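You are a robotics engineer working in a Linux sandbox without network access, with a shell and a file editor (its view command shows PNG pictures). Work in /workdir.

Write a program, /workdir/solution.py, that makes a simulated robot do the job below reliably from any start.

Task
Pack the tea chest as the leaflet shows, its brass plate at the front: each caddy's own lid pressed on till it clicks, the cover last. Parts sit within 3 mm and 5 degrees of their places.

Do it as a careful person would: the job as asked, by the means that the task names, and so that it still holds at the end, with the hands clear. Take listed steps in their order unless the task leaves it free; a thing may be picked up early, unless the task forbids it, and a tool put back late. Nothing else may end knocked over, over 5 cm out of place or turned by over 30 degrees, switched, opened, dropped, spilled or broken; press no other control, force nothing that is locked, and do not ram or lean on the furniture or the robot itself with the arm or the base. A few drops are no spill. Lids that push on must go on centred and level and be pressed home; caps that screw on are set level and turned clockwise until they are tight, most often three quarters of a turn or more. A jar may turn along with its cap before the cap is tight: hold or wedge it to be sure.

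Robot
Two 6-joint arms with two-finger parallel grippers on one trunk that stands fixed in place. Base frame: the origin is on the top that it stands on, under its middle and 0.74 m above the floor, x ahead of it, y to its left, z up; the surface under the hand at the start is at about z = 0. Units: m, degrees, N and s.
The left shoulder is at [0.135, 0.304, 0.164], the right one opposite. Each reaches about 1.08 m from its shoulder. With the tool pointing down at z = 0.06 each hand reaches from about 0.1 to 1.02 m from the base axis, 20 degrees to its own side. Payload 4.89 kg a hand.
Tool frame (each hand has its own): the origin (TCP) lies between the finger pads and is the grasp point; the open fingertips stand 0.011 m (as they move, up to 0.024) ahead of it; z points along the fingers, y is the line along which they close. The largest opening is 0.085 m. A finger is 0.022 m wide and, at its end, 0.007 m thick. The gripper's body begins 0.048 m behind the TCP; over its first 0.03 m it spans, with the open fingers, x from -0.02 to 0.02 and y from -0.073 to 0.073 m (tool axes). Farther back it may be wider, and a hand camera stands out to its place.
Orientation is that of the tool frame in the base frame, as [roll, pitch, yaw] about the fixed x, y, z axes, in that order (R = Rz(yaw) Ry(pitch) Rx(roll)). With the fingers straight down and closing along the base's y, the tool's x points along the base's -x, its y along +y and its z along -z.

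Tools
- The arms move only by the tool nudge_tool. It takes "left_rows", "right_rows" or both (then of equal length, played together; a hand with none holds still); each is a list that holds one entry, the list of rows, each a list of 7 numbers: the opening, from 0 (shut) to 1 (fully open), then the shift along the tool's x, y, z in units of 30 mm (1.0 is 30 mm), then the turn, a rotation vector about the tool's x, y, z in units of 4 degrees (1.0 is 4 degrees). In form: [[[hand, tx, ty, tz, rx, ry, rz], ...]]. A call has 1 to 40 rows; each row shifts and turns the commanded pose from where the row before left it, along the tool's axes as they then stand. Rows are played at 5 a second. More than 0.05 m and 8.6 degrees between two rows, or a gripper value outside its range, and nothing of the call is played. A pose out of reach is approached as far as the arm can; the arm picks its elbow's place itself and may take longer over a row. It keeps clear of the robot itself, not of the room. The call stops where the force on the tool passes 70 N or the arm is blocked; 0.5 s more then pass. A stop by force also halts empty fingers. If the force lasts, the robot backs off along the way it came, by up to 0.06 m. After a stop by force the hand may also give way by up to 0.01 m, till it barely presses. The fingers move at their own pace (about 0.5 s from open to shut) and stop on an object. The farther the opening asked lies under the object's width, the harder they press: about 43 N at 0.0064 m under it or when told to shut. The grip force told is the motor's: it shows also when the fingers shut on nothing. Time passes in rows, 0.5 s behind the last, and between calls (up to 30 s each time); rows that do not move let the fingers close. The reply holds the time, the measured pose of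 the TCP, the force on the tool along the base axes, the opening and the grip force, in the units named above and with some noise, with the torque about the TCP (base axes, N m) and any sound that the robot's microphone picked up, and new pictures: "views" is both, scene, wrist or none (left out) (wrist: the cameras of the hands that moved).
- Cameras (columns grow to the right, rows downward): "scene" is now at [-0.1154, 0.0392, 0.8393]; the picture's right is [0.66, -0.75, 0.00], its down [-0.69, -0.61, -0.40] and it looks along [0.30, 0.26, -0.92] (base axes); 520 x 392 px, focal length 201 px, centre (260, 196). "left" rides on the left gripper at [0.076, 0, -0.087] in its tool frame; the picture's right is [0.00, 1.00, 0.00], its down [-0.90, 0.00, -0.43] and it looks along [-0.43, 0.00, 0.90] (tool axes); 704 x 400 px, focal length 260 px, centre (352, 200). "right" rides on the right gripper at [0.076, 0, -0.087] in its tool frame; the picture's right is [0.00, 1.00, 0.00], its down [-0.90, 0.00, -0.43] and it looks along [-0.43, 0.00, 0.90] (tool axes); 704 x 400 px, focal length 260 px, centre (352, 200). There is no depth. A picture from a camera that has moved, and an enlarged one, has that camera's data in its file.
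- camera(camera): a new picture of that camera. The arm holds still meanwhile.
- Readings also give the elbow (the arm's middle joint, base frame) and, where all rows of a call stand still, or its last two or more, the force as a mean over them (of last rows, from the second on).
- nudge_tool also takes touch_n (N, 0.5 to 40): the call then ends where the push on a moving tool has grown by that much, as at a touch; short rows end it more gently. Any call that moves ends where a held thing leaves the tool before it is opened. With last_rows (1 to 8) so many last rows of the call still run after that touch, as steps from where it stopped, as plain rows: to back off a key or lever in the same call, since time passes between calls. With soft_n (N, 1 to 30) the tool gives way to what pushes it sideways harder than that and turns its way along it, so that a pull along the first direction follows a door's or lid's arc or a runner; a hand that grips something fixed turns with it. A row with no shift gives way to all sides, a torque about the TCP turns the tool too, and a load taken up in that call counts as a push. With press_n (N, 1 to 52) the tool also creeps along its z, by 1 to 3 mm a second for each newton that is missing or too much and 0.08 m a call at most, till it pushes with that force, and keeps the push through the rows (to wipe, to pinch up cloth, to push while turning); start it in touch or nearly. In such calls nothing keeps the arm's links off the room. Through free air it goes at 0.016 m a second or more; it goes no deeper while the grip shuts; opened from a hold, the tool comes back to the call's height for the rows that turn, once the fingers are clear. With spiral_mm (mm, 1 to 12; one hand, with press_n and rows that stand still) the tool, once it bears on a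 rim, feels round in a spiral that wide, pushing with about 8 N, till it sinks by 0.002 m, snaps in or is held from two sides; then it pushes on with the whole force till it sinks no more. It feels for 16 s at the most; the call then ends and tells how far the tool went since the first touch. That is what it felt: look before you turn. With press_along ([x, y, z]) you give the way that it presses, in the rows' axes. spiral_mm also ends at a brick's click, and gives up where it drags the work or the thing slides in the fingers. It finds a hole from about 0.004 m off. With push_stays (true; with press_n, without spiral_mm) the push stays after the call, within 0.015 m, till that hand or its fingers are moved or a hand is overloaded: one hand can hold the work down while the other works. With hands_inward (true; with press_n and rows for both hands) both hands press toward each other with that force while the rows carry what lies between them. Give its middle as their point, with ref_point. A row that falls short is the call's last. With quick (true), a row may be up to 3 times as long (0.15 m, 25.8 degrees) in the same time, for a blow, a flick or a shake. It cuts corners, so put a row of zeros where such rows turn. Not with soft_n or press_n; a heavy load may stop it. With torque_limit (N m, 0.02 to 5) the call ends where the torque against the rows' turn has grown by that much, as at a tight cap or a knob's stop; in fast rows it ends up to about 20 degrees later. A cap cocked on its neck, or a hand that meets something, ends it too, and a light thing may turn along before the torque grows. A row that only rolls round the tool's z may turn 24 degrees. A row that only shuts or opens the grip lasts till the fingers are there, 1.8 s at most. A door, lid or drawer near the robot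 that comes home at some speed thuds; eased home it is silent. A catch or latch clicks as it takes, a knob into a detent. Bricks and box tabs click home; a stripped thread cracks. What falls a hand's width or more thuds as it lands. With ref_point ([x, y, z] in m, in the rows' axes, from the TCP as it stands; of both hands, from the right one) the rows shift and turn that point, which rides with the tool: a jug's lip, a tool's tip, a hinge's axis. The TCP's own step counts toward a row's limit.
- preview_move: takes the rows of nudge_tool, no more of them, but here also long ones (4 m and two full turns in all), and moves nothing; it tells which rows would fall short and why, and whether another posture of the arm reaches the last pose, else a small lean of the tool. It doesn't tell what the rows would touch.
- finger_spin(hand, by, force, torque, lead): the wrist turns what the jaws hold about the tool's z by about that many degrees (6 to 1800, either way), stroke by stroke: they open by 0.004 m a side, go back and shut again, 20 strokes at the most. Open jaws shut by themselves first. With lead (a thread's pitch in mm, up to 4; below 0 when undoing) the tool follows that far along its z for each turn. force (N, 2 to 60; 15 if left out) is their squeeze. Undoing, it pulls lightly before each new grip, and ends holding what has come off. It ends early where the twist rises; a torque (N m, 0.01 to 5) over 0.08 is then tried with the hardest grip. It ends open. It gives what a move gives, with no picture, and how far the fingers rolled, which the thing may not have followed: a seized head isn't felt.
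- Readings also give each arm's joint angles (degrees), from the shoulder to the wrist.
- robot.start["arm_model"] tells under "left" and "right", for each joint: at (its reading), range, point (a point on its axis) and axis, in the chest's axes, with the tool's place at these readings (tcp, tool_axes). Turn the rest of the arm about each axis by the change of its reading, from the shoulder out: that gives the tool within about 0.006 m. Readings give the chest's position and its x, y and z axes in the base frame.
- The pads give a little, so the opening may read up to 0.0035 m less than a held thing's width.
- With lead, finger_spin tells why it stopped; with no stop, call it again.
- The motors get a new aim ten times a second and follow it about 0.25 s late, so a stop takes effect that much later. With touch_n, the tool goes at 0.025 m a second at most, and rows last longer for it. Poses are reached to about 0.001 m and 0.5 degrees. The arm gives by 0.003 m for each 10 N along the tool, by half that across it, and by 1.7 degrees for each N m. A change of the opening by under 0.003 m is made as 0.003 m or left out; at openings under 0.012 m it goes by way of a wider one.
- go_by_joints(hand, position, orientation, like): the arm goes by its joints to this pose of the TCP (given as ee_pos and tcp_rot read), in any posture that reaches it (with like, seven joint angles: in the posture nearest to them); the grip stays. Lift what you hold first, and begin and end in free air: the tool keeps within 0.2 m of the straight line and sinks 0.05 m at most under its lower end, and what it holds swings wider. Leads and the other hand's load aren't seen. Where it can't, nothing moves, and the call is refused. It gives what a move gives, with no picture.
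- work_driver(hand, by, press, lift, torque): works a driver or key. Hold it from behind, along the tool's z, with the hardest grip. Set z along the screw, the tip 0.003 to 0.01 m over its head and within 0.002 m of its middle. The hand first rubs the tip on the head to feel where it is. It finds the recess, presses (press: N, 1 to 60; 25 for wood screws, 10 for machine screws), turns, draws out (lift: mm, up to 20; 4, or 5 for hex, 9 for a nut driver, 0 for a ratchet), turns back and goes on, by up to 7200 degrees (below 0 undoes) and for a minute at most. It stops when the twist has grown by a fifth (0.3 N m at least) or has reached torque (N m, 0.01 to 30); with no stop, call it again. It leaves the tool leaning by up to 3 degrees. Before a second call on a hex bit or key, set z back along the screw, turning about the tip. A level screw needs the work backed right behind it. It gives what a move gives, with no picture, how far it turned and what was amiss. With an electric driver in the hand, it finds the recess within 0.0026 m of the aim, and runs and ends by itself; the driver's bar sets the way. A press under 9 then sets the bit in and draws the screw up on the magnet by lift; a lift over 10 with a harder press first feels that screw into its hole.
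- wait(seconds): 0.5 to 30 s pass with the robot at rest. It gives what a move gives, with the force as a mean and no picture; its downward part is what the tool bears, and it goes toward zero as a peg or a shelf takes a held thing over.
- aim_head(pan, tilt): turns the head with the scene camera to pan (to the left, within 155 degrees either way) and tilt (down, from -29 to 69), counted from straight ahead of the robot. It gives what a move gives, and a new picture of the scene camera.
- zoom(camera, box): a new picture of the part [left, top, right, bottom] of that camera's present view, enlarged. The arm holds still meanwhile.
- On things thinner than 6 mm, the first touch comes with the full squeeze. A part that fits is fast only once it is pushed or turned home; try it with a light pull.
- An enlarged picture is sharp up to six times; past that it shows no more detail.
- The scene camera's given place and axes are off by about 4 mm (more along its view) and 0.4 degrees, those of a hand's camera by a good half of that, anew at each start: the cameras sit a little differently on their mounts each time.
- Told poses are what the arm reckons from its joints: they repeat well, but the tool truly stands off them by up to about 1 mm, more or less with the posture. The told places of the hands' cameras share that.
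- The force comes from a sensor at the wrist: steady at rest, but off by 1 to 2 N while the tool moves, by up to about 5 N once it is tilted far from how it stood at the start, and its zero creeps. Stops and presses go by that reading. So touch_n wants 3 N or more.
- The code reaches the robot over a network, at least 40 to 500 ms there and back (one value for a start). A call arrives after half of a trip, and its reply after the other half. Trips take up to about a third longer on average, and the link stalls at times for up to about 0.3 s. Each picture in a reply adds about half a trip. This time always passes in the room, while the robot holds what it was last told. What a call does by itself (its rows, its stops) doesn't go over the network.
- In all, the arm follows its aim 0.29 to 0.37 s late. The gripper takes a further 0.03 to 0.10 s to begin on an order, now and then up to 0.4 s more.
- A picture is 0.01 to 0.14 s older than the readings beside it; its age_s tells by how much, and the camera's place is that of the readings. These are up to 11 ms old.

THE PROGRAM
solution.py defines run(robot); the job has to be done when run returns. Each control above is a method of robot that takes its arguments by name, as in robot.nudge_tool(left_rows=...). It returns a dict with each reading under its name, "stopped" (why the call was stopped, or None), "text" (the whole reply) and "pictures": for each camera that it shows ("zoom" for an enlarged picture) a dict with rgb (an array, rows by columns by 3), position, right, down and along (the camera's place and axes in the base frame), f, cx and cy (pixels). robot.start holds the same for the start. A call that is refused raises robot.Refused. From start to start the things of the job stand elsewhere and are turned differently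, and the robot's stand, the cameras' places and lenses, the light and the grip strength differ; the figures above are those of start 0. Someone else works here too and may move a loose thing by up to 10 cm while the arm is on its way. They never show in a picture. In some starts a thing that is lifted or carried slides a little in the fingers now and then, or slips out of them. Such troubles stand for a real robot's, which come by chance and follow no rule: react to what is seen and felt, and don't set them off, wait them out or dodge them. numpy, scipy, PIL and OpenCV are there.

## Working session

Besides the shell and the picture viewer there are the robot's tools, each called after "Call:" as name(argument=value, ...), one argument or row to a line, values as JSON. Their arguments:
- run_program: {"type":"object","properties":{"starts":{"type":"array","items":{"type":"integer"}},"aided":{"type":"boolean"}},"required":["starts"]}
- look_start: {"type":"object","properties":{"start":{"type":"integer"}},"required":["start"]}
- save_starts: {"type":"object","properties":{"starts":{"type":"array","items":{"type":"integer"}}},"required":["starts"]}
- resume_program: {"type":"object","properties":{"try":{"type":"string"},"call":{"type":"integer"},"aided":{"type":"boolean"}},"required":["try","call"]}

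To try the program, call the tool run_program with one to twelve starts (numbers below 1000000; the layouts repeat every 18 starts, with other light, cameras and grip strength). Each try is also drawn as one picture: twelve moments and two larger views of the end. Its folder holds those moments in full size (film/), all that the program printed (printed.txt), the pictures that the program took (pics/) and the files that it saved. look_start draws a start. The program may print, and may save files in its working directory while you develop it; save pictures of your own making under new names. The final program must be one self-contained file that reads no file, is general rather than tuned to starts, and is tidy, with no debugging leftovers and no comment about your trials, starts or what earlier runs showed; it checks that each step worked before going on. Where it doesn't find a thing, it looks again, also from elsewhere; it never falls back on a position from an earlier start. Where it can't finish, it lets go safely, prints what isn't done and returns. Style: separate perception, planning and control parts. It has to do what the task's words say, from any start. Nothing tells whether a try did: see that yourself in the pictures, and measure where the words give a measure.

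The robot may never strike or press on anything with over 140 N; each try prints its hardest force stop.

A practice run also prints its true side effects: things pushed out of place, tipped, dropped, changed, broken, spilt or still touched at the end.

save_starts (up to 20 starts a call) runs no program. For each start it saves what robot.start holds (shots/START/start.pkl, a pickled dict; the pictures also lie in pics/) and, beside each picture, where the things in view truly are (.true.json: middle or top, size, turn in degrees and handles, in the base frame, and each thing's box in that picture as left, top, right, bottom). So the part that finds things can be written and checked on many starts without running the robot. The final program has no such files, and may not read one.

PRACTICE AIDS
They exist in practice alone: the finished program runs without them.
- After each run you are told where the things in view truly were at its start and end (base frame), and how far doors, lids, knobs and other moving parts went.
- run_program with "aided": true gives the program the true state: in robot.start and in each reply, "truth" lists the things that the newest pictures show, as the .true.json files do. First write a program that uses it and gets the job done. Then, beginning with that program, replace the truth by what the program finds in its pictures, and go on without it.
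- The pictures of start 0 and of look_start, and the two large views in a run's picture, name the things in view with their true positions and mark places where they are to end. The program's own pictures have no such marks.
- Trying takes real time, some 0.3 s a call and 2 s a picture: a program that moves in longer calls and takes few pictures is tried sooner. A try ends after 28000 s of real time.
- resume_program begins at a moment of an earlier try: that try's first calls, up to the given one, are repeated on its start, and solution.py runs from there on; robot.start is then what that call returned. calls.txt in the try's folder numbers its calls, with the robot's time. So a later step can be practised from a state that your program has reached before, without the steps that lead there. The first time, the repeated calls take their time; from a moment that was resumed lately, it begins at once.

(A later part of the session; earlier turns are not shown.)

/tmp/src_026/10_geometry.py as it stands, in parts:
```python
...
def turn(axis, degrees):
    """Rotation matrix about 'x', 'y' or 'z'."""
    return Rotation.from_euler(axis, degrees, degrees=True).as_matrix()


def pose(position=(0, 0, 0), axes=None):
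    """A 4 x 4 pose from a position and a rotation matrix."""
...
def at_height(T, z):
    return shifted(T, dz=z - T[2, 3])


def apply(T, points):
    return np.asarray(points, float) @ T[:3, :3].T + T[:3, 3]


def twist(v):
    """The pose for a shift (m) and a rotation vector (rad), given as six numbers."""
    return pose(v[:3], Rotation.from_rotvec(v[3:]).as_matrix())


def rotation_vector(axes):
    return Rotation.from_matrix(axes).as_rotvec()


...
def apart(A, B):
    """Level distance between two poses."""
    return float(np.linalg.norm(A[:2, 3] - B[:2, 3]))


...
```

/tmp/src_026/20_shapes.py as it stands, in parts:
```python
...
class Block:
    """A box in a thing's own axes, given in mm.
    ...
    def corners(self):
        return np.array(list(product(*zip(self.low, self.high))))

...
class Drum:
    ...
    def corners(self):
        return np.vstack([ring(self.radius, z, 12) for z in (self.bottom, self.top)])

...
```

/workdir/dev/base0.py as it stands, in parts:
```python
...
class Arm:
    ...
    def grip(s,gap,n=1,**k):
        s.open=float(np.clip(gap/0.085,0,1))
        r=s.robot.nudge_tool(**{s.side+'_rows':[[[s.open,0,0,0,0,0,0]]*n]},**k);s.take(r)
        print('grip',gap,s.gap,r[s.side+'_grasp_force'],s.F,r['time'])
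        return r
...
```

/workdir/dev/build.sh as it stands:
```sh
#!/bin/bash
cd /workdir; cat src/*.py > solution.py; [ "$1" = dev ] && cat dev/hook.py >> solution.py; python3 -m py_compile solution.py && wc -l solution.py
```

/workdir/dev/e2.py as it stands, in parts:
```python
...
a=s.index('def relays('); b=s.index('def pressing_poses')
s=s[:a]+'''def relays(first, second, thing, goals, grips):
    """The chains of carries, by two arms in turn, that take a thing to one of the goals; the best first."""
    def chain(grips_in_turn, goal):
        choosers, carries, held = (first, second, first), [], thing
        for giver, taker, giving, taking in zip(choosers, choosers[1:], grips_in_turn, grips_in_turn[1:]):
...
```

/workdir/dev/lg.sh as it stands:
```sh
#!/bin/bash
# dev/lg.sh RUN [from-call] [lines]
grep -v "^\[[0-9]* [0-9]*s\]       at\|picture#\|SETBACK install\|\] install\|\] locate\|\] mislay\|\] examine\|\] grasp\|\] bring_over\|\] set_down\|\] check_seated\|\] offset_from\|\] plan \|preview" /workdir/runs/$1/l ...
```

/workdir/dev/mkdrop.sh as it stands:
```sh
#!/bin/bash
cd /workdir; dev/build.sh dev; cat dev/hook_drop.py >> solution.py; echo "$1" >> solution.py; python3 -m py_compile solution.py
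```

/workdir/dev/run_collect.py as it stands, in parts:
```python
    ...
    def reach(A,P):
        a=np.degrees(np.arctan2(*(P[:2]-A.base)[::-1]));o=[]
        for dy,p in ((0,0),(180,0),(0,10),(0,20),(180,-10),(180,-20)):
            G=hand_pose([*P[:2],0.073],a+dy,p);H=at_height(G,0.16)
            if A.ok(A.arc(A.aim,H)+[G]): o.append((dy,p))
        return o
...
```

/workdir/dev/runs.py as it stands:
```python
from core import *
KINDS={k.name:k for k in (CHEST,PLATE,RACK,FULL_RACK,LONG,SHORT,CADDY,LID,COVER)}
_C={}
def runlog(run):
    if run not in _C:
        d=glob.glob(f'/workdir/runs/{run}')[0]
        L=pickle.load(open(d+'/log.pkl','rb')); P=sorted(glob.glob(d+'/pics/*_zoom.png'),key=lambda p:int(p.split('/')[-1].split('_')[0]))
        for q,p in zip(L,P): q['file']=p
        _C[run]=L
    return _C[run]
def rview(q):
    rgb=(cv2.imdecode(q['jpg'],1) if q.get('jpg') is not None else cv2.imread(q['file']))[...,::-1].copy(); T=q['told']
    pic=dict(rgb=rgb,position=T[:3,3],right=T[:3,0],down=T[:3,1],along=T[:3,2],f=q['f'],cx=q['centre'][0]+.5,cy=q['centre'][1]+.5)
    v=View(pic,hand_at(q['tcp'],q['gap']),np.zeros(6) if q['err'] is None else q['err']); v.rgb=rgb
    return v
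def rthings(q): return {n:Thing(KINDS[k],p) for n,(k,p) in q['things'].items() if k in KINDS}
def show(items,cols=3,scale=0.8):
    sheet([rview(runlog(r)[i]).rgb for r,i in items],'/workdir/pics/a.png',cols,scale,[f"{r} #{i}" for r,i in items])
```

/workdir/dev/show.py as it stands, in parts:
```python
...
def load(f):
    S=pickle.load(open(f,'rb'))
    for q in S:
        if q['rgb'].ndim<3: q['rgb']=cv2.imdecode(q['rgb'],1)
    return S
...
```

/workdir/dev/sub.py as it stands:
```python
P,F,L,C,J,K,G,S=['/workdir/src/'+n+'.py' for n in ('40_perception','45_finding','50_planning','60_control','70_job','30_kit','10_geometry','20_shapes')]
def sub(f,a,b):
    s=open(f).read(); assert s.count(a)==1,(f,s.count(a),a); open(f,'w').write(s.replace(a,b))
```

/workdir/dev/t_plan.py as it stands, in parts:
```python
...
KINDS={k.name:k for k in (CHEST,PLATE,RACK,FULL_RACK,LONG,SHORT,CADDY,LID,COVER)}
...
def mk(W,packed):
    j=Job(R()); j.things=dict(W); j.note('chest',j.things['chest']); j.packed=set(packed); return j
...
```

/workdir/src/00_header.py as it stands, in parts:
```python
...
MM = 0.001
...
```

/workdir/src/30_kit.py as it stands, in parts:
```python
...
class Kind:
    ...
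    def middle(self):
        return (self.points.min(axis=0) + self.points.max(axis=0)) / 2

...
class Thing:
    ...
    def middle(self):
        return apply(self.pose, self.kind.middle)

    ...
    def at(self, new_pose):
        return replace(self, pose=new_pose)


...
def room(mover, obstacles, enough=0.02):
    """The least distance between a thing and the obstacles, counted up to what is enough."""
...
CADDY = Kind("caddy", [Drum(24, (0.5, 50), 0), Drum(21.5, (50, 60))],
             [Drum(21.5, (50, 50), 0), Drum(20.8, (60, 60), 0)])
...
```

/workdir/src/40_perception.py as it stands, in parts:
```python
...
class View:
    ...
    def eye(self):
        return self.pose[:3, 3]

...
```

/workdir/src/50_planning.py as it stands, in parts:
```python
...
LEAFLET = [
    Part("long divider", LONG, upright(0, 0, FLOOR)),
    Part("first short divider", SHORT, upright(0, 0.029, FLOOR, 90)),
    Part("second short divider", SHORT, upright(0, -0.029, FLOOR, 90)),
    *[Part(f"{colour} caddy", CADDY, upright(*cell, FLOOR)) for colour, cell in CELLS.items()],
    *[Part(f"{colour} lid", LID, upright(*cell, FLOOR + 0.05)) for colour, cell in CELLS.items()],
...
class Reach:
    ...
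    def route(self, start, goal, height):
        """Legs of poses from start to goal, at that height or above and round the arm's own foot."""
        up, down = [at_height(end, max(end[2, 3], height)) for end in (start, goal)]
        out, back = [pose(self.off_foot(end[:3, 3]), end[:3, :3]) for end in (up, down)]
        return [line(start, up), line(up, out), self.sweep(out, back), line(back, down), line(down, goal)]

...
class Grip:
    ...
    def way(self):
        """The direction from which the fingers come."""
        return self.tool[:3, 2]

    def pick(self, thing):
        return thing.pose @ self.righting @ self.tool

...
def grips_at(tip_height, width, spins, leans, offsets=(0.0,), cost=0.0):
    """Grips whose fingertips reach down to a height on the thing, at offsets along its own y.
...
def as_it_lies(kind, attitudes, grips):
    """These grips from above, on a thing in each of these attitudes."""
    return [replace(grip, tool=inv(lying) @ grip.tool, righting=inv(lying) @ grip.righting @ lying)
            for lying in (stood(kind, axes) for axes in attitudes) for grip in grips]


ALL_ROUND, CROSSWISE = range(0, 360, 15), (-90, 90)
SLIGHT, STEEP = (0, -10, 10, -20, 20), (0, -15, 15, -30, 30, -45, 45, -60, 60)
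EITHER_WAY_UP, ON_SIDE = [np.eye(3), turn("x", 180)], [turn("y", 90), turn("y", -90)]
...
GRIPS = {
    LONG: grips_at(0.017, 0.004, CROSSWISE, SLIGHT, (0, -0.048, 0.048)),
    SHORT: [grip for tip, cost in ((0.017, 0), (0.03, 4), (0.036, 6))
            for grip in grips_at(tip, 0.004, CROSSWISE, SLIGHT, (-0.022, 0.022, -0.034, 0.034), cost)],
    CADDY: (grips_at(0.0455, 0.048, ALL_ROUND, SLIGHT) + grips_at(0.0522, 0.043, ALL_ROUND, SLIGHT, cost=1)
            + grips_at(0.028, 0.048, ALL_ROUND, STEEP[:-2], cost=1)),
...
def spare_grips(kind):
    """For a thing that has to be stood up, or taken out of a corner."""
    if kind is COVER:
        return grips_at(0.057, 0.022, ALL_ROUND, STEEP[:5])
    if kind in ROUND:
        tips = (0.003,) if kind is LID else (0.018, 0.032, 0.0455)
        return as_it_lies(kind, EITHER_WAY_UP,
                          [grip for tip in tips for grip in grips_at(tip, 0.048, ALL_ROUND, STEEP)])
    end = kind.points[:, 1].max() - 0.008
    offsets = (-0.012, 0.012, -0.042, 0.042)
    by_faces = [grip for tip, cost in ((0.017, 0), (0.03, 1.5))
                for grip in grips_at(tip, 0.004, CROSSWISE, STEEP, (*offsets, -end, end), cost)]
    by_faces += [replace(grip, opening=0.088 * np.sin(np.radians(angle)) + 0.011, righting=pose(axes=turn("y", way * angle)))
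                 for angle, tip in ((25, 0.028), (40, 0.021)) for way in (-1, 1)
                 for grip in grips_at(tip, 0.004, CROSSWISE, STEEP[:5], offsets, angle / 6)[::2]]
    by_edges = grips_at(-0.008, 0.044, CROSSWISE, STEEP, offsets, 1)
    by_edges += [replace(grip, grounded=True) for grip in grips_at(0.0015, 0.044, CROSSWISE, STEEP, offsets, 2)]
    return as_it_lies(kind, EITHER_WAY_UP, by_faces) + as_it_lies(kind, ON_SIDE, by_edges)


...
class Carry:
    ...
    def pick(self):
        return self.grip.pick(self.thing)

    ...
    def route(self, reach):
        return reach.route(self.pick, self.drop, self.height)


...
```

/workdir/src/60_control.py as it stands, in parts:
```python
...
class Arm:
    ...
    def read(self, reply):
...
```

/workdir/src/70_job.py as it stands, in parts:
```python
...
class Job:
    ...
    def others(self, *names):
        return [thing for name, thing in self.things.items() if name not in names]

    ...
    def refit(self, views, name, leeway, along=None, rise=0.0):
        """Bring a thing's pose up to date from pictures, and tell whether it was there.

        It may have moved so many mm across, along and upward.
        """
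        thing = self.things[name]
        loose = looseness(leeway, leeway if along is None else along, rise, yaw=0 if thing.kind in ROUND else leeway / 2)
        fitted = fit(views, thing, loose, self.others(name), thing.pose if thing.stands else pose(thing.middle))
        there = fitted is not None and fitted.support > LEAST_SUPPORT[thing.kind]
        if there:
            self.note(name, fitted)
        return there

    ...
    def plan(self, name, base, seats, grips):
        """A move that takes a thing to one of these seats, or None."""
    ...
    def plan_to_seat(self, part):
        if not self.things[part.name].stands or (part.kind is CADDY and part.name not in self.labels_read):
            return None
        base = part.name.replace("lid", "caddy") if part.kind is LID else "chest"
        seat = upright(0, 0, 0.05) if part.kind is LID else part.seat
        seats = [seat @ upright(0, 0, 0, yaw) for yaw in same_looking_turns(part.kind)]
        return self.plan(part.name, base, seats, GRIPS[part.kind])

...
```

```bash
cd /workdir; cat > dev/e4.py <<'EOF'
from sub import *
sub(J,'''        thing = self.things[name]
        return (thing.stands and self.plan(name, base, seats, GRIPS[thing.kind])
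                or self.plan(name, base, seats, [grip for grip in spare_grips(thing.kind) if grip.way[2] < -0.8])
''','''        thing = self.things[name]
        gentle = [grip for grip in spare_grips(thing.kind) if grip.way[2] < -0.8 and abs(grip.pick(thing)[2, 0]) < 0.6]
        return (thing.stands and self.plan(name, base, seats, GRIPS[thing.kind]) or self.plan(name, base, seats, gentle)
''')
sub(L,'''        return as_it_lies(kind, EITHER_WAY_UP,
                          [grip for tip in tips for grip in grips_at(tip, 0.048, ALL_ROUND, STEEP)])
''','''        lying = [turn("x", 90) @ turn("z", spin) for spin in ALL_ROUND if kind is CADDY]
        return (as_it_lies(kind, EITHER_WAY_UP, [grip for tip in tips for grip in grips_at(tip, 0.048, ALL_ROUND, STEEP)])
                + as_it_lies(kind, lying, grips_at(0.013, 0.048, CROSSWISE, (0,), (0.01,))))
''')
EOF
cd dev; python3 e4.py; timeout 550 python3 t_plan.py '[4,9,27,32,33,34,38,39]' 2>&1 | cut -c1-200; cd ..; dev/mkdrop.sh '_P = {LONG: .7, SHORT: .9}; _MOST = 3; _ONLY = DIVIDERS'
```

```text
4 first sh t31 z34 rack l:w4 -9/30y57>0/0y90  | SEAT 1s
9 long div t15 z46 rack l:w4 15/-0y89>0/0y90  | SEAT 1s
27 red cadd t90 z24 tab l:w48 30/-6y-5>60/-0y90 r:w48 -38/-38y117>0/0y-0  | SEAT 3s
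32 yellow c t142 z56 tab l:w48 7/-3y-4>64/-15y84 r:w48 52/-30y-103>-15/0y90  | SEAT 4s
33 white ca t90 z24 tab l:w48 -0/-0y40>45/-0y60 r:w48 -0/-45y150>0/0y-0  | SEAT 2s
34 green ca t90 z24 tab l:w48 0/0y-26>-45/-0y-120 r:w48 -0/-45y150>0/0y-0  | SEAT 2s
38 yellow c t90 z24 tab r:w48 0/-14y22>45/-0y-60 l:w48 0/45y-150>0/0y0  | SEAT 2s
39 blue cad t90 z24 tab r:w48 0/0y84>45/-0y-90 l:w48 0/-45y0>0/0y-0  | SEAT 2s
2544 solution.py
```

Call:
run_program(
  starts=[24,36],
  aided=true,
)

```text
start 24: the program ran to its end; ended at 4149 s after 1718 calls; force stops 9, the hardest at 90 N; side effects: none; picture: runs/036_start24/film.png
truly, at the start (base frame, m): long divider middle [0.287, 0.22, 0.026], turned -90.0 degrees; short divider middle [0.247, 0.22, 0.026], turned -90.0 degrees; short divider middle [0.207, 0.22, 0.026], turned -90.0 degrees; green tea caddy middle [0.29, -0.244, 0.03], turned -85.0 degrees; red tea caddy middle [0.067, -0.197, 0.03], turned -17.0 degrees; yellow tea caddy middle [0.281, -0.16, 0.03], turned -80.0 degrees; blue tea caddy middle [0.115, -0.113, 0.03], turned -102.0 degrees; white tea caddy middle [0.198, -0.363, 0.03], turned -65.0 degrees; black tea caddy middle [0.167, -0.228, 0.03], turned -115.0 degrees; chest cover middle [0.374, 0.201, 0.037], turned -90.0 degrees; green caddy lid middle [0.396, -0.34, 0.008], turned -120.0 degrees; red caddy lid middle [0.372, -0.176, 0.008], turned -83.0 degrees; yellow caddy lid middle [0.412, -0.1, 0.008], turned -90.0 degrees; blue caddy lid middle [0.444, -0.254, 0.008], turned -64.0 degrees; white caddy lid middle [0.447, -0.18, 0.008], turned -90.0 degrees; black caddy lid middle [0.423, -0.02, 0.008], turned 164.0 degrees
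truly, at the end (base frame, m): long divider middle [0.273, 0.201, 0.02], turned -91.0 degrees; short divider middle [0.248, 0.219, 0.026], turned -90.0 degrees; short divider middle [0.207, 0.22, 0.026], turned -90.0 degrees; green tea caddy middle [0.29, -0.244, 0.03], turned -85.0 degrees; red tea caddy middle [0.067, -0.197, 0.03], turned -17.0 degrees; yellow tea caddy middle [0.281, -0.16, 0.03], turned -80.0 degrees; blue tea caddy middle [0.115, -0.113, 0.03], turned -102.0 degrees; white tea caddy middle [0.198, -0.363, 0.03], turned -65.0 degrees; black tea caddy middle [0.167, -0.228, 0.03], turned -115.0 degrees; chest cover middle [0.36, 0.465, 0.037], turned -91.0 degrees; green caddy lid middle [0.396, -0.34, 0.008], turned -120.0 degrees; red caddy lid middle [0.372, -0.176, 0.008], turned -83.0 degrees; yellow caddy lid middle [0.412, -0.1, 0.008], turned -90.0 degrees; blue caddy lid middle [0.444, -0.254, 0.008], turned -64.0 degrees; white caddy lid middle [0.447, -0.18, 0.008], turned -90.0 degrees; black caddy lid middle [0.423, -0.02, 0.008], turned 164.0 degrees
DROP long divider
long divider: induced drop
long divider: it did not get to its seat
long divider: no arm can carry it
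long divider: no arm can carry it
long divider: the fingers did not close on it
long divider: the fingers did not close on it
long divider: the fingers did not close on it
long divider: the fingers did not close on it
long divider: the fingers did not close on it
long divider: the fingers did not close on it
Not done: long divider, first short divider, second short divider, green caddy, red caddy, yellow caddy, blue caddy, white caddy, black caddy, green lid, red lid, yellow lid, blue lid, white lid, black lid, cover
0 done real 5045 cpu 2065 sim 4149 calls 1718 pics 418

start 36: the program ran to its end; ended at 73 s after 42 calls; force stops 0; side effects: none; picture: runs/036_start36/film.png
truly, at the start (base frame, m): long divider middle [0.237, 0.62, 0.026], turned -90.0 degrees; short divider middle [0.197, 0.62, 0.026], turned -90.0 degrees; short divider middle [0.157, 0.62, 0.026], turned -90.0 degrees; green tea caddy middle [0.223, 0.137, 0.03], turned -2.0 degrees; red tea caddy middle [0.061, 0.156, 0.03], turned 16.0 degrees; yellow tea caddy middle [0.242, 0.204, 0.03], turned -90.0 degrees; blue tea caddy middle [0.101, 0.233, 0.03], turned -81.0 degrees; white tea caddy middle [0.183, 0.057, 0.03], turned -105.0 degrees; black tea caddy middle [0.135, 0.147, 0.03], turned -99.0 degrees; chest cover middle [0.339, 0.668, 0.037], turned -96.0 degrees; green caddy lid middle [0.288, 0.023, 0.008], turned -91.0 degrees; red caddy lid middle [0.31, 0.221, 0.008], turned -100.0 degrees; yellow caddy lid middle [0.374, 0.298, 0.008], turned -9.0 degrees; blue caddy lid middle [0.38, 0.133, 0.008], turned -95.0 degrees; white caddy lid middle [0.392, 0.22, 0.008], turned -87.0 degrees; black caddy lid middle [0.374, 0.388, 0.008], turned -83.0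 degrees
truly, at the end (base frame, m): long divider middle [0.237, 0.62, 0.026], turned -90.0 degrees; short divider middle [0.197, 0.62, 0.026], turned -90.0 degrees; short divider middle [0.157, 0.62, 0.026], turned -90.0 degrees; green tea caddy middle [0.223, 0.137, 0.03], turned -2.0 degrees; red tea caddy middle [0.061, 0.156, 0.03], turned 16.0 degrees; yellow tea caddy middle [0.242, 0.204, 0.03], turned -90.0 degrees; blue tea caddy middle [0.101, 0.233, 0.03], turned -81.0 degrees; white tea caddy middle [0.183, 0.057, 0.03], turned -105.0 degrees; black tea caddy middle [0.135, 0.147, 0.03], turned -99.0 degrees; chest cover middle [0.339, 0.668, 0.037], turned -96.0 degrees; green caddy lid middle [0.288, 0.023, 0.008], turned -91.0 degrees; red caddy lid middle [0.31, 0.221, 0.008], turned -100.0 degrees; yellow caddy lid middle [0.374, 0.298, 0.008], turned -9.0 degrees; blue caddy lid middle [0.38, 0.133, 0.008], turned -95.0 degrees; white caddy lid middle [0.392, 0.22, 0.008], turned -87.0 degrees; black caddy lid middle [0.374, 0.388, 0.008], turned -83.0 degrees
taking stock: the brass plate was not seen
w, column in zip(*linear_sum_assignment(costs)) if costs[row, column] < WORST_MISFIT}
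                            ~~~~~~~~~~~~~~~~~~~~~^^^^^^^
ValueError: expected a matrix (2-D array), got a 1 array

0 done real 62 cpu 10 sim 72 calls 42 pics 12
```

```bash
cd /workdir; cut -c1-190 runs/036_start36/log.txt | grep -v "  at (" | tail -32; dev/lg.sh 036_start24 0 75 | cut -c1-190
```

```text
[36 62s]  picture#9 right (187.0,383.8,151.8 y-0.1 t14.9) f620
[39 67s]  picture#10 right (317.3,376.1,151.1 y149.9 t0.2) f620
[39 67s] search 
[42 72s]  picture#11 right (199.6,199.6,359.7 y-0.1 t0.4) f428
[42 72s] Traceback (most recent call last):
  File "solution.py", line 2538, in run
    try: _run(_Robot(robot))
         ~~~~^^^^^^^^^^^^^^^
  File "solution.py", line 2459, in run
    Job(robot).pack()
    ~~~~~~~~~~~~~~~^^
  File "solution.py", line 2448, in pack
    if self.persist("taking stock", self.take_stock):
       ~~~~~~~~~~~~^^^^^^^^^^^^^^^^^^^^^^^^^^^^^^^^^
  File "solution.py", line 2432, in persist
    step(*arguments)
    ~~~~^^^^^^^^^^^^
  File "solution.py", line 2395, in take_stock
    self.search([name for name in names if name not in self.things])
    ~~~~~~~~~~~^^^^^^^^^^^^^^^^^^^^^^^^^^^^^^^^^^^^^^^^^^^^^^^^^^^^^
  File "solution.py", line 2519, in g
    try: r = f(s, *a, **k)
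             ~^^^^^^^^^^^^
  File "solution.py", line 1943, in search
    found = census.identify()
  File "solution.py", line 802, in identify
    for row, column in zip(*linear_sum_assignment(costs)) if costs[row, column] < WORST_MISFIT}
                            ~~~~~~~~~~~~~~~~~~~~~^^^^^^^
ValueError: expected a matrix (2-D array), got a 1 array

[42 72s] {'nudge_tool': [17, 38, 70], 'preview_move': [12, 5, 0], 'zoom': [12, 8, 0], 'nudge_tool/short': [1, 1, 2]}
[42 72s] END [] real 62 cpu 10
[0 0s] search 
[39 58s] fit#11 refit long 0.78 (287.6,219.3,4.0 y0.3 t0.0)  err[ 0.6 -0.7 0. ] dyaw 0.3 TILT 0 long
[40 58s] -> left pick (287.9,163.1,47.2 y-89.7 t20.0) drop (287.6,-71.9,51.2 y-89.8 t20.0) w 0.004 open 0.009 R 0 chest
[42 63s] fit#12 refit long 0.87 (287.2,219.6,4.0 y0.2 t0.0)  err[ 0.2 -0.4 0. ] dyaw 0.2 TILT 0 long
[46 70s] gap 0.004
[47 72s] DROP long 2 of 4
[58 87s] ANYHOW long 0.2 round [287. 180. 22.] s0.77 at [267.8 214.2 22.7] tilt 90 err[-1.2 0.2 -1.3] dyaw 0.3 TILT 77 long
[67 118s] fit#18 refit short 0.58 (243.1,219.2,4.0 y0.2 t0.0)  err[-1.9 -0.8 0. ] dyaw 0.2 TILT 7 short
[67 118s] ANYHOW long 0.05 round [268. 214. 23.] s0.88 at [269.4 213.9 23.7] tilt 76 err[ 0.4 -0.1 -0.3] dyaw 0.2 TILT 77 long
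[67 118s] plan_relay long rack 
[67 118s] plan_to_table cover
[88 170s] stop row 2 (left hand): touch None gap 0.0 0.0853
[99 186s] fit#26 refit short 0.54 (243.0,214.3,4.0 y0.2 t0.0)  err[-2. -5.7 0. ] dyaw 0.2 TILT 7 short
[99 186s] ANYHOW long 0.2 round [269. 214. 24.] s0.85 at [268.9 214.5 23.5] tilt 78 err[-0.1 -0.5 -0.5] dyaw 0.3 TILT 76 long
[108 220s] fit#29 refit short 0.59 (243.1,219.6,4.0 y0.2 t0.0)  err[-1.9 -0.4 -0. ] dyaw 0.2 TILT 7 short
[108 220s] ANYHOW long 0.05 round [269. 214. 23.] s0.88 at [269.3 214.3 23.5] tilt 76 err[ 0.3 -0.7 -0.5] dyaw 0.3 TILT 76 long
[117 250s] ANYHOW long 0.2 round [269. 214. 24.] s0.82 at [268.8 214.5 24. ] tilt 78 err[-0.2 -0.5 0. ] dyaw 0.2 TILT 76 long
[126 284s] fit#35 refit short 0.59 (243.0,219.6,4.0 y0.2 t0.0)  err[-2. -0.4 -0. ] dyaw 0.2 TILT 7 short
[126 284s] ANYHOW long 0.05 round [269. 214. 24.] s0.87 at [269.2 214.4 23.6] tilt 76 err[ 0.2 -0.6 -0.4] dyaw 0.2 TILT 76 long
[126 284s] plan_relay long rack 
[126 284s] plan_to_table cover
[147 339s] stop row 2 (left hand): touch None gap 0.0 0.0853
[158 354s] fit#43 refit short 0.60 (242.8,219.1,4.0 y0.2 t0.0)  err[-2.2 -0.9 -1. ] dyaw 0.2 TILT 7 short
[158 354s] ANYHOW long 0.2 round [269. 214. 24.] s0.84 at [268.9 214.7 23. ] tilt 78 err[-0.1 -0.3 -1. ] dyaw 0.3 TILT 77 long
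[167 388s] fit#46 refit short 0.58 (242.7,219.6,4.0 y0.2 t0.0)  err[-2.3 -0.4 -1. ] dyaw 0.2 TILT 7 short
[167 388s] ANYHOW long 0.05 round [269. 215. 23.] s0.87 at [269. 214.8 23.6] tilt 76 err[ 0. -0.2 -0.4] dyaw 0.2 TILT 77 long
[176 421s] ANYHOW long 0.2 round [269. 215. 24.] s0.85 at [268.9 214.8 23.3] tilt 78 err[-0.1 -0.2 -0.7] dyaw 0.3 TILT 77 long
[185 453s] fit#52 refit short 0.59 (242.9,219.9,4.0 y0.2 t0.0)  err[-2.1 -0.1 -1. ] dyaw 0.2 TILT 7 short
[185 453s] ANYHOW long 0.05 round [269. 215. 23.] s0.88 at [269.1 214.8 23.7] tilt 76 err[ 0.1 -0.2 -0.3] dyaw 0.3 TILT 77 long
[185 453s] plan_relay long rack 
[185 453s] plan_to_table cover
[206 506s] stop row 2 (left hand): touch None gap 0.0 0.0853
[217 522s] fit#60 refit short 0.59 (243.0,219.4,4.0 y0.2 t0.0)  err[-2. -0.6 -0. ] dyaw 0.2 TILT 7 short
[217 522s] ANYHOW long 0.2 round [269. 215. 24.] s0.84 at [269. 216.1 23.8] tilt 78 err[-0. -0.9 -0.2] dyaw 0.2 TILT 76 long
[226 555s] fit#63 refit short 0.58 (243.0,219.8,4.0 y0.3 t0.0)  err[-2. -0.2 -0. ] dyaw 0.3 TILT 7 short
[226 555s] ANYHOW long 0.05 round [269. 216. 24.] s0.88 at [269.2 216.1 23.8] tilt 76 err[ 0.2 -0.9 -0.2] dyaw 0.2 TILT 76 long
[235 588s] fit#66 refit short 0.60 (242.9,220.2,4.0 y0.2 t0.0)  err[-2.1 0.2 -0. ] dyaw 0.2 TILT 7 short
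[235 588s] ANYHOW long 0.2 round [269. 216. 24.] s0.84 at [268.8 216.3 23.8] tilt 78 err[-0.2 -0.7 -0.2] dyaw 0.2 TILT 76 long
[244 619s] fit#69 refit short 0.59 (243.1,219.6,4.0 y0.2 t0.0)  err[-1.9 -0.4 0. ] dyaw 0.2 TILT 7 short
[244 619s] ANYHOW long 0.05 round [269. 216. 24.] s0.88 at [269.3 216. 23.7] tilt 76 err[ 0.3 -1. -0.3] dyaw 0.2 TILT 76 long
[244 619s] plan_relay long rack 
[244 619s] plan_to_table cover
[265 671s] stop row 2 (left hand): touch None gap 0.0 0.0853
[276 687s] ANYHOW long 0.2 round [269. 216. 24.] s0.83 at [269. 217.3 23.5] tilt 77 err[-0. -0.7 -0.5] dyaw 0.2 TILT 76 long
[285 718s] fit#80 refit short 0.57 (243.1,220.1,4.0 y0.2 t0.0)  err[-1.9 -0.9 0. ] dyaw 0.2 TILT 7 short
[285 718s] ANYHOW long 0.05 round [269. 217. 24.] s0.88 at [269.2 217.3 24. ] tilt 76 err[ 0.2 -0.7 -0. ] dyaw 0.2 TILT 76 long
[294 753s] ANYHOW long 0.2 round [269. 217. 24.] s0.84 at [269. 217.3 23.6] tilt 77 err[ 0. -0.7 -0.4] dyaw 0.2 TILT 76 long
[303 784s] fit#86 refit short 0.58 (243.1,219.5,4.0 y0.2 t0.0)  err[-1.9 -1.5 -0. ] dyaw 0.2 TILT 7 short
[303 784s] ANYHOW long 0.05 round [269. 217. 24.] s0.87 at [269.2 217.1 24. ] tilt 76 err[ 0.2 -0.9 0. ] dyaw 0.2 TILT 76 long
[303 784s] plan_relay long rack 
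[303 784s] plan_to_table cover
[324 834s] stop row 2 (left hand): touch None gap 0.0 0.0853
[325 836s] stop row 9 (left hand): the force on the tool passed its limit at 88 N (the readings are from after the heard None gap 0.0 0.0853
[335 849s] fit#94 refit short 0.59 (242.8,219.8,4.0 y0.3 t0.0)  err[-2.2 -1.2 -1. ] dyaw 0.3 TILT 7 short
[335 849s] ANYHOW long 0.2 round [269. 217. 24.] s0.83 at [268.7 217.3 23.6] tilt 78 err[-0.3 -0.7 -0.4] dyaw 0.2 TILT 76 long
[344 883s] fit#97 refit short 0.57 (243.1,219.9,4.0 y0.2 t0.0)  err[-1.9 -1.1 -1. ] dyaw 0.2 TILT 7 short
[344 883s] ANYHOW long 0.05 round [269. 217. 24.] s0.88 at [269.3 217.3 23.5] tilt 76 err[ 0.3 -0.7 -0.5] dyaw 0.2 TILT 76 long
[353 915s] ANYHOW long 0.2 round [269. 217. 24.] s0.83 at [268.9 217.4 23.6] tilt 77 err[-0.1 -0.6 -0.4] dyaw 0.2 TILT 76 long
[362 949s] fit#103 refit short 0.56 (243.0,222.5,4.0 y0.2 t0.0)  err[-2. 1.5 -1. ] dyaw 0.2 TILT 7 short
[362 949s] ANYHOW long 0.05 round [269. 217. 24.] s0.88 at [269.1 217.4 23.8] tilt 76 err[ 0.1 -0.6 -0.2] dyaw 0.3 TILT 76 long
[362 949s] plan_relay long rack 
[362 949s] plan_to_table cover
[383 1002s] stop row 2 (left hand): touch None gap 0.0 0.0853
[394 1018s] ANYHOW long 0.2 round [269. 217. 24.] s0.83 at [268.9 217.8 23.2] tilt 78 err[-0.1 -0.2 -0.8] dyaw 0.3 TILT 77 long
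[403 1052s] fit#114 refit short 0.58 (243.0,220.0,4.0 y0.2 t0.0)  err[-2. -1. -1.] dyaw 0.2 TILT 7 short
[403 1052s] ANYHOW long 0.05 round [269. 218. 23.] s0.88 at [269.2 217.7 23.5] tilt 76 err[ 0.2 -0.3 -0.5] dyaw 0.2 TILT 77 long
[412 1084s] fit#117 refit short 0.59 (242.7,220.3,4.0 y0.2 t0.0)  err[-2.3 -0.7 -1. ] dyaw 0.2 TILT 7 short
[412 1084s] ANYHOW long 0.2 round [269. 218. 24.] s0.82 at [268.7 217.8 23.7] tilt 78 err[-0.3 -0.2 -0.3] dyaw 0.2 TILT 77 long
[421 1116s] fit#120 refit short 0.57 (243.0,220.0,4.0 y0.2 t0.0)  err[-2. -1. -1.] dyaw 0.2 TILT 7 short
[421 1116s] ANYHOW long 0.05 round [269. 218. 24.] s0.88 at [269.3 217.7 23.5] tilt 76 err[ 0.3 -0.3 -0.5] dyaw 0.2 TILT 77 long
[421 1116s] plan_relay long rack 
[421 1116s] plan_to_table cover
[442 1166s] stop row 2 (left hand): touch None gap 0.0 0.0853
[453 1182s] ANYHOW long 0.2 round [269. 218. 24.] s0.83 at [268.8 218.7 23.8] tilt 78 err[-0.2 -0.3 -0.2] dyaw 0.2 TILT 77 long
[462 1215s] fit#131 refit short 0.56 (242.8,220.2,4.0 y0.2 t0.0)  err[-2.2 -0.8 -1. ] dyaw 0.2 TILT 8 short
```

```bash
cd /workdir/dev; grep -v "  at (" ../runs/036_start24/log.txt | awk -F'[][ ]' '$2>=67 && $2<=90' | cut -c1-170 | head -20; grep "  at (" ../runs/036_start24/log.txt | awk -F'[][ ]' '$2>=80 && $2<=92' | cut -c1-200;  dev_lg=1; ./lg.sh 036_start24 900 400 | grep -v "ANYHOW\|refit short\|plan_relay\|plan_to_table" | cut -c1-170 | head -40
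python3 -c "
from runs import *
show([('036_start36',9),('036_start36',10),('036_start24',16),('036_start24',17),('036_start24',18),('036_start24',19)],3,0.75)"
```

```text
[67 118s]  picture#18 left (259.0,199.1,156.6 y59.8 t0.2) f498
[67 118s]   fit#18 refit short divider 0.58 (243.1,219.2,4.0 y0.2 t0.0) moved[0.2 0.8 0. ] err[-1.9 -0.8  0. ] dyaw 0.2 TILT 7 short
[67 118s]   ANYHOW long divider 0.05 round [268. 214.  23.] s0.88 at [269.4 213.9  23.7] tilt 76 err[ 0.4 -0.1 -0.3] dyaw 0.2 TILT 77 long
[67 118s] plan long divider rack  
[67 118s] plan_relay long divider rack 
[67 118s] plan_to_table cover
[71 146s]  picture#19 right (410.0,-475.6,359.7 y-0.2 t0.2) f428
[74 148s]  picture#20 right (359.7,-475.8,359.2 y-0.2 t0.1) f428
[77 151s]  picture#21 right (310.3,-516.1,359.8 y-0.2 t0.1) f428
[80 153s]  picture#22 right (259.7,-516.1,359.9 y-0.2 t0.1) f428
[83 156s]  picture#23 right (209.8,-516.2,360.3 y0.3 t0.2) f428
[83 156s] mislay long divider
[88 170s]    stopped stopped in row 2 (left hand): the force on the tool changed by as much as was asked; the commanded pose now li heard None gap 0.0 0.0853
[90 175s] locate long divider   
[88 170s]       at (268.8,213.6,52.6 y0.0 t0.1) aim [269.4 213.9  45.4] F [1.3 0.  1.5] M [-4.  9.  0.] 3
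[89 173s]       at (269.5,263.2,52.2 y0.1 t0.1) aim [268.8 263.6  52.6] F [ 0.9 -4.7  7.5] M [-1. 17.  5.] 6 [0.0017453283658983088, -0.0017453257076118802, 0.9999969538288953]
[90 175s]       at (268.2,263.7,147.9 y-0.0 t0.1) aim [269.5 263.2 150. ] F [ 0.3 -0.2  0.1] M [ 2. 10. -2.]
[908 2478s] stop row 2 (left hand): touch None gap 0.0 0.0853
[909 2480s] stop row 9 (left hand): the force on the tool passed its limit at 88 N (the readings are from after the heard None gap 0.0 0.0853
[1002 2722s] stop row 2 (left hand): touch None gap 0.0 0.0853
[1003 2725s] stop row 9 (left hand): the force on the tool passed its limit at 84 N (the readings are from after the heard None gap 0.0 0.0853
[1061 2880s] stop row 2 (left hand): touch None gap 0.0 0.0853
[1062 2883s] stop row 9 (left hand): the force on the tool passed its limit at 88 N (the readings are from after the heard None gap 0.0 0.0853
[1120 3044s] stop row 2 (left hand): touch None gap 0.0 0.0853
[1121 3046s] stop row 9 (left hand): the force on the tool passed its limit at 84 N (the readings are from after the heard None gap 0.0 0.0853
[1179 3205s] stop row 2 (left hand): touch None gap 0.0 0.0853
[1238 3372s] stop row 2 (left hand): touch None gap 0.0 0.0853
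[1280 3510s] -> left pick (372.6,200.9,80.7 y0.4 t0.0) drop (360.0,464.2,80.7 y-0.0 t0.0) w 0.022 open 0.038 R 0 None
[1282 3514s] fit#371 refit cover 0.89 (374.2,200.5,0.0 y0.4 t0.0)  err[ 0.2 -0.5 -0.8] dyaw 0.4 TILT 0 chest
[1286 3520s] gap 0.0221
[1290 3524s] fit#372 fit_held cover 0.89 (395.1,464.3,99.5 y-0.3 t0.1)  err[ 0.1 -0.7 -0.3] dyaw 0.7 TILT 0 chest
[1297 3535s] => set_down -0.0
[1328 3627s] -> left pick (270.7,149.1,33.3 y89.2 t15.0) drop (347.8,36.7,227.9 y-150.0 t45.0) w 0.044 open 0.06 R 0 None
[1328 3627s] -> right pick (269.7,-60.7,209.4 y50.8 t45.0) drop (287.9,143.1,44.9 y90.2 t0.0) w 0.004 open 0.02 R 0 rack
[1330 3632s] fit#382 refit long 0.89 (293.0,196.9,19.8 y-0.8 t90.0)  err[ 0. 0.2 -0.2] dyaw 0.2 TILT 90 long
[1336 3647s] SETBACK grasp the fingers did not close on it
[1432 3695s] -> left pick (272.4,150.3,33.5 y-90.6 t15.0) drop (320.0,49.1,204.3 y90.0 t37.5) w 0.044 open 0.06 R 0 None
[1432 3695s] -> right pick (320.0,-20.6,229.6 y90.0 t37.5) drop (313.9,-19.4,229.9 y150.0 t45.0) w 0.044 open 0.06 R 0 None
[1432 3695s] -> left pick (317.0,71.3,176.5 y82.2 t45.0) drop (287.9,143.1,44.9 y-89.8 t0.0) w 0.004 open 0.02 R 0 rack
[1434 3741s] fit#389 refit long 0.92 (294.9,197.8,19.9 y179.3 t90.0)  err[ 0.9 -1. -0.1] dyaw 0.3 TILT 90 long
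[1440 3756s] SETBACK grasp the fingers did not close on it
[1498 3803s] -> left pick (272.6,152.9,33.7 y89.3 t30.0) drop (320.0,47.8,211.7 y-90.0 t45.0) w 0.044 open 0.06 R 0 None
[1498 3803s] -> right pick (320.0,0.2,220.5 y-90.0 t45.0) drop (312.4,-5.2,215.2 y-0.0 t45.0) w 0.044 open 0.06 R 0 None
[1498 3803s] -> left pick (281.8,60.2,176.5 y112.2 t45.0) drop (287.9,143.1,44.9 y-89.8 t0.0) w 0.004 open 0.02 R 0 rack
[1500 3838s] fit#396 refit long 0.90 (294.8,199.6,19.7 y-0.8 t90.0)  err[ 0.8 0.9 -0.3] dyaw 0.2 TILT 90 long
[1506 3854s] SETBACK grasp the fingers did not close on it
[1576 3901s] -> left pick (272.5,153.5,33.7 y-89.8 t30.0) drop (320.0,47.8,211.7 y90.0 t45.0) w 0.044 open 0.06 R 0 None
[1576 3901s] -> right pick (320.0,0.2,220.5 y-90.0 t45.0) drop (312.4,-5.2,215.2 y-0.0 t45.0) w 0.044 open 0.06 R 0 None
[1576 3901s] -> left pick (281.8,60.2,176.5 y112.2 t45.0) drop (287.9,143.1,44.9 y-89.8 t0.0) w 0.004 open 0.02 R 0 rack
[1578 3939s] fit#403 refit long 0.90 (294.2,199.8,19.7 y0.1 t90.0)  err[ 0.2 -0.3 -0.3] dyaw 0.1 TILT 90 long
[1584 3955s] SETBACK grasp the fingers did not close on it
[1642 4001s] -> left pick (272.9,148.0,32.7 y-89.5 t45.0) drop (320.0,12.9,261.5 y-90.0 t45.0) w 0.044 open 0.06 R 0 None
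[1642 4001s] -> right pick (320.0,-12.9,207.5 y90.0 t45.0) drop (307.9,1.0,215.2 y-30.0 t45.0) w 0.044 open 0.06 R 0 None
[1642 4001s] -> left pick (299.0,71.8,185.1 y95.3 t45.0) drop (287.9,143.1,44.9 y-89.8 t0.0) w 0.004 open 0.02 R 0 rack
[1644 4037s] fit#410 refit long 0.93 (294.1,200.2,19.7 y-179.5 t89.8)  err[ 0.1 0. -0.2] dyaw 0.5 TILT 90 long
[1650 4052s] SETBACK grasp the fingers did not close on it
[1708 4100s] -> left pick (272.8,148.5,33.0 y89.5 t45.0) drop (320.0,51.5,222.9 y-90.0 t45.0) w 0.044 open 0.06 R 0 None
```

View /workdir/pics/a.png

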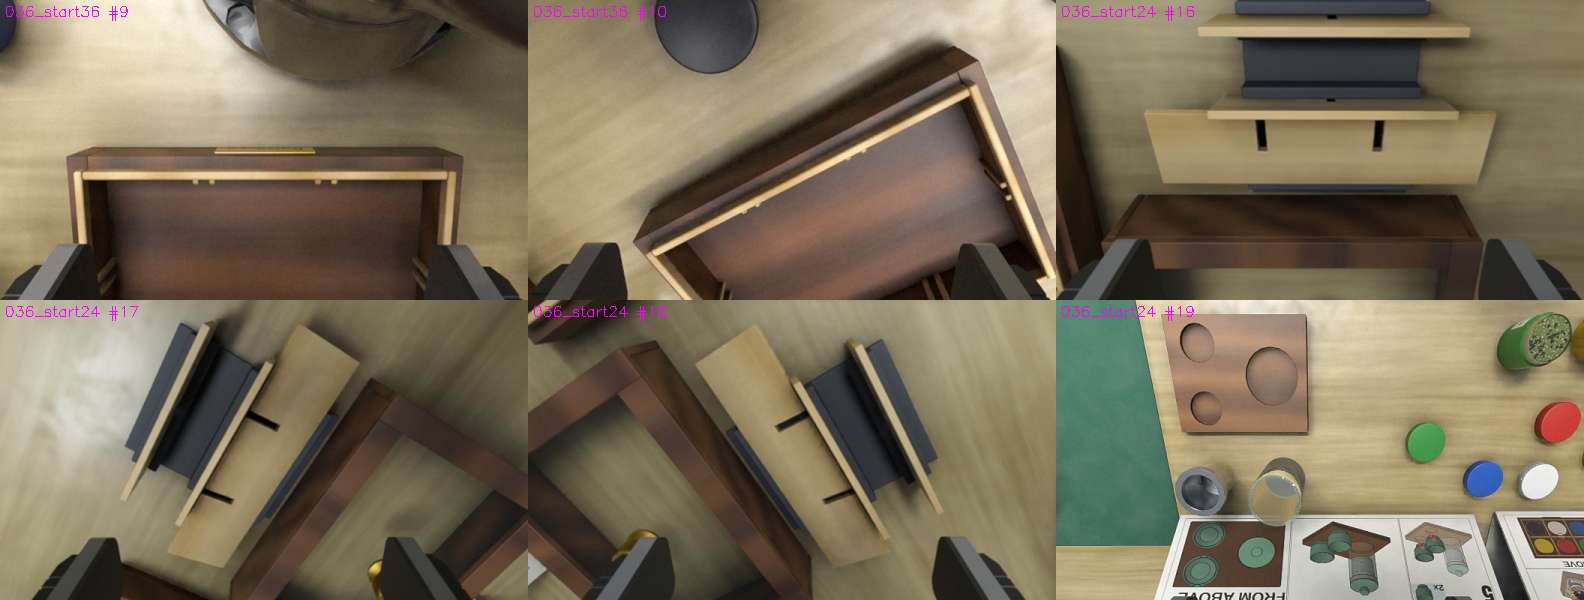

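```bash
cd /workdir/dev; which gcc cc g++ clang; python3 -c "import numba" 2>&1 | tail -1; cat > fall.py <<'EOF'
"""Crude penalty simulation of dividers that slip on the way from the rack to the chest -> keep/falls_N.pkl"""
exec(open('/workdir/dev/t_plan.py').read().split("if __name__")[0])
import re
def world(start):
    T=pickle.load(open('/workdir/dev/keep/worlds.pkl','rb'))[start]
    return {k:Thing(KINDS[a],b) for k,(a,b) in T.items()}
def simulate(th,v,w,obs):
    lo,hi=th.kind.solids[0].low,th.kind.solids[0].high; h=(hi-lo)/2
    cs=Block(*zip(-h/MM,h/MM)).corners()
    pts=np.vstack([np.linspace(a,b,2+int(norm(a-b)/.003)) for a,b in combinations(cs,2) if np.count_nonzero(a-b)==1])
    B=[]
    for t in obs:
        for s in t.kind.solids:
            if isinstance(s,Drum): l,u=np.array([-s.radius*.9,-s.radius*.9,s.bottom]),np.array([s.radius*.9,s.radius*.9,s.top])
            else: l,u=s.low,s.high
            B.append((apply(t.pose,(l+u)/2),t.pose[:3,:3],(u-l)/2))
    B.append((np.array([0,0,-1.]),np.eye(3),np.array([5,5,1.])))
    C,A,H=map(np.array,zip(*B))
    K=np.vstack([c+(np.array(list(product((-1,1),repeat=3)))*hh)@a.T for c,a,hh in B[:-1]])
    m=.012; I=m/3*np.array([h[1]**2+h[2]**2,h[0]**2+h[2]**2,h[0]**2+h[1]**2])
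    x,R=th.middle.copy(),th.pose[:3,:3].copy(); dt=2e-4; still=0
    for step in range(7000):
        if step%25==0:
            P=x+pts@R.T; q=np.abs(np.einsum('bnj,bji->bni',P[None]-C[:,None],A))-H[:,None]
            bi,pi=np.nonzero(q.max(-1)<.002+.008*min(1,norm(v)+.08*norm(w))); k=K[(np.abs((K-x)@R)-h).max(1)<.008]
            Cb,Ab,Hb,pb=C[bi],A[bi],H[bi],pts[pi]
        F=np.array([0,0,-9.81*m]); M=np.zeros(3)
        r=pb@R.T; o=np.einsum('nj,nji->ni',x+r-Cb,Ab); q=np.abs(o)-Hb; d=-q.max(1) if len(q) else np.zeros(0); s=np.flatnonzero(d>0)
        ax=q[s].argmax(1) if len(s) else np.zeros(0,int); n=Ab[s,:,ax]*np.sign(o[s,ax])[:,None]; r,d=r[s],d[s]
        if len(k):
            o=(k-x)@R; q=np.abs(o)-h; s=np.flatnonzero(q.max(1)<0)
            if len(s):
                ax=q[s].argmax(1); n=np.vstack([n,-R.T[ax]*np.sign(o[s,ax])[:,None]]); r=np.vstack([r,k[s]-x]); d=np.r_[d,-q[s].max(1)]
        if len(d):
            u=v+np.cross(w,r); un=(u*n).sum(1); ut=u-un[:,None]*n; N=max(len(d),2)
            fn=np.maximum(16000*d-8*un,0)/N; sp=norm(ut,axis=1)+1e-9
            f=fn[:,None]*n-(np.minimum(.6*fn,8*sp/N)/sp)[:,None]*ut
            F=F+f.sum(0); M=np.cross(r,f).sum(0)
        v=v+dt*F/m; wb=R.T@w; wb=wb+dt*(R.T@M-np.cross(wb,I*wb))/I; w=R@wb
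        x=x+dt*v; a=norm(w)*dt
        if a>1e-12:
            kx,ky,kz=w/norm(w); W=np.array([[0,-kz,ky],[kz,0,-kx],[-ky,kx,0]]); R=(np.eye(3)+np.sin(a)*W+(1-np.cos(a))*W@W)@R
        still=still+1 if norm(v)<.012 and norm(w)<.25 else 0
        if still>350: break
    return pose(x,Rotation.from_matrix(R).as_matrix())@pose(-th.kind.middle),step
if __name__=='__main__':
    seed=int(sys.argv[1]); rng=np.random.default_rng(seed); out=[]; t0=time.time()
    starts=list(pickle.load(open('/workdir/dev/keep/worlds.pkl','rb')))
    while len(out)<int(sys.argv[2]):
        st=starts[rng.integers(len(starts))]; W=world(st); n=rng.integers(3); packed=[p.name for p in LEAFLET[:n]]; part=LEAFLET[n]
        for p in LEAFLET[:n]: W[p.name]=W[p.name].at(W['chest'].pose@p.seat)
        j=mk(W,packed); m=j.plan_to_seat(part)
        if not m: print('no plan',st,n); continue
        c=m.carry; path=[c.pick]+[t for leg in m.arm.reach.route(c.pick,at_height(c.drop,c.height+.015),c.height)[:4] for t in leg]
        u=min(rng.uniform(.3,9),len(path)-1.001); i=int(u); D=inv(path[i])@path[i+1]
        tool=path[i]@twist((u-i)*np.r_[D[:3,3],rotation_vector(D[:3,:3])]); v=(path[i+1]-path[i])[:3,3]*5*(u<len(path)-1.01)
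        th=W[part.name].at(tool@pose(axes=turn('y',rng.normal(0,4))@turn('x',rng.normal(0,2)))@inv(c.grip.tool))
        if room(th,j.others(part.name))<-.001: th=th.at(tool@inv(c.grip.tool))
        p,steps=simulate(th,v+rng.normal(0,.02,3),tool[:3,:3]@rotation_vector(D[:3,:3])*5+rng.normal(0,.7,3),[t for t in j.others(part.name) if apart(t.pose,th.pose)<.3])
        out.append((part.name,p,{k:(t.kind.name,t.pose) for k,t in W.items()},packed,st))
        pickle.dump(out,open(f'/workdir/dev/keep/falls_{seed}.pkl','wb'))
    print('done',time.time()-t0)
EOF
python3 - <<'EOF'
import glob,pickle,os
out={}
for d in sorted(glob.glob('/workdir/runs/0[23]*_start*')):
    st=int(d.split('start')[1])
    try: L=pickle.load(open(d+'/log.pkl','rb'))
    except Exception: continue
    for q in L:
        if 'long divider' in q.get('things',{}) and len(q['things'])==18: out[st]=q['things']; break
print(sorted(out), sorted({s%18 for s in out})); pickle.dump(out,open('/workdir/dev/keep/worlds.pkl','wb'))
EOF
timeout 200 python3 fall.py 0 6 2>&1 | tail -5
```

```text
ModuleNotFoundError: No module named 'numba'
[0, 1, 2, 3, 4, 5, 6, 7, 8, 9, 10, 11, 12, 18, 19, 20, 21, 22, 23, 24, 25, 26, 27, 28, 29, 30, 31, 32, 34, 35, 36, 37, 38, 40, 41, 43, 44, 45, 46, 48, 49] [0, 1, 2, 3, 4, 5, 6, 7, 8, 9, 10, 11, 12, 13, 14, 16, 17]
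done 5.393528699874878which: no gcc in (/usr/local/sbin:/usr/local/bin:/usr/sbin:/usr/bin:/sbin:/bin)
which: no cc in (/usr/local/sbin:/usr/local/bin:/usr/sbin:/usr/bin:/sbin:/bin)
which: no g++ in (/usr/local/sbin:/usr/local/bin:/usr/sbin:/usr/bin:/sbin:/bin)
which: no clang in (/usr/local/sbin:/usr/local/bin:/usr/sbin:/usr/bin:/sbin:/bin)
```

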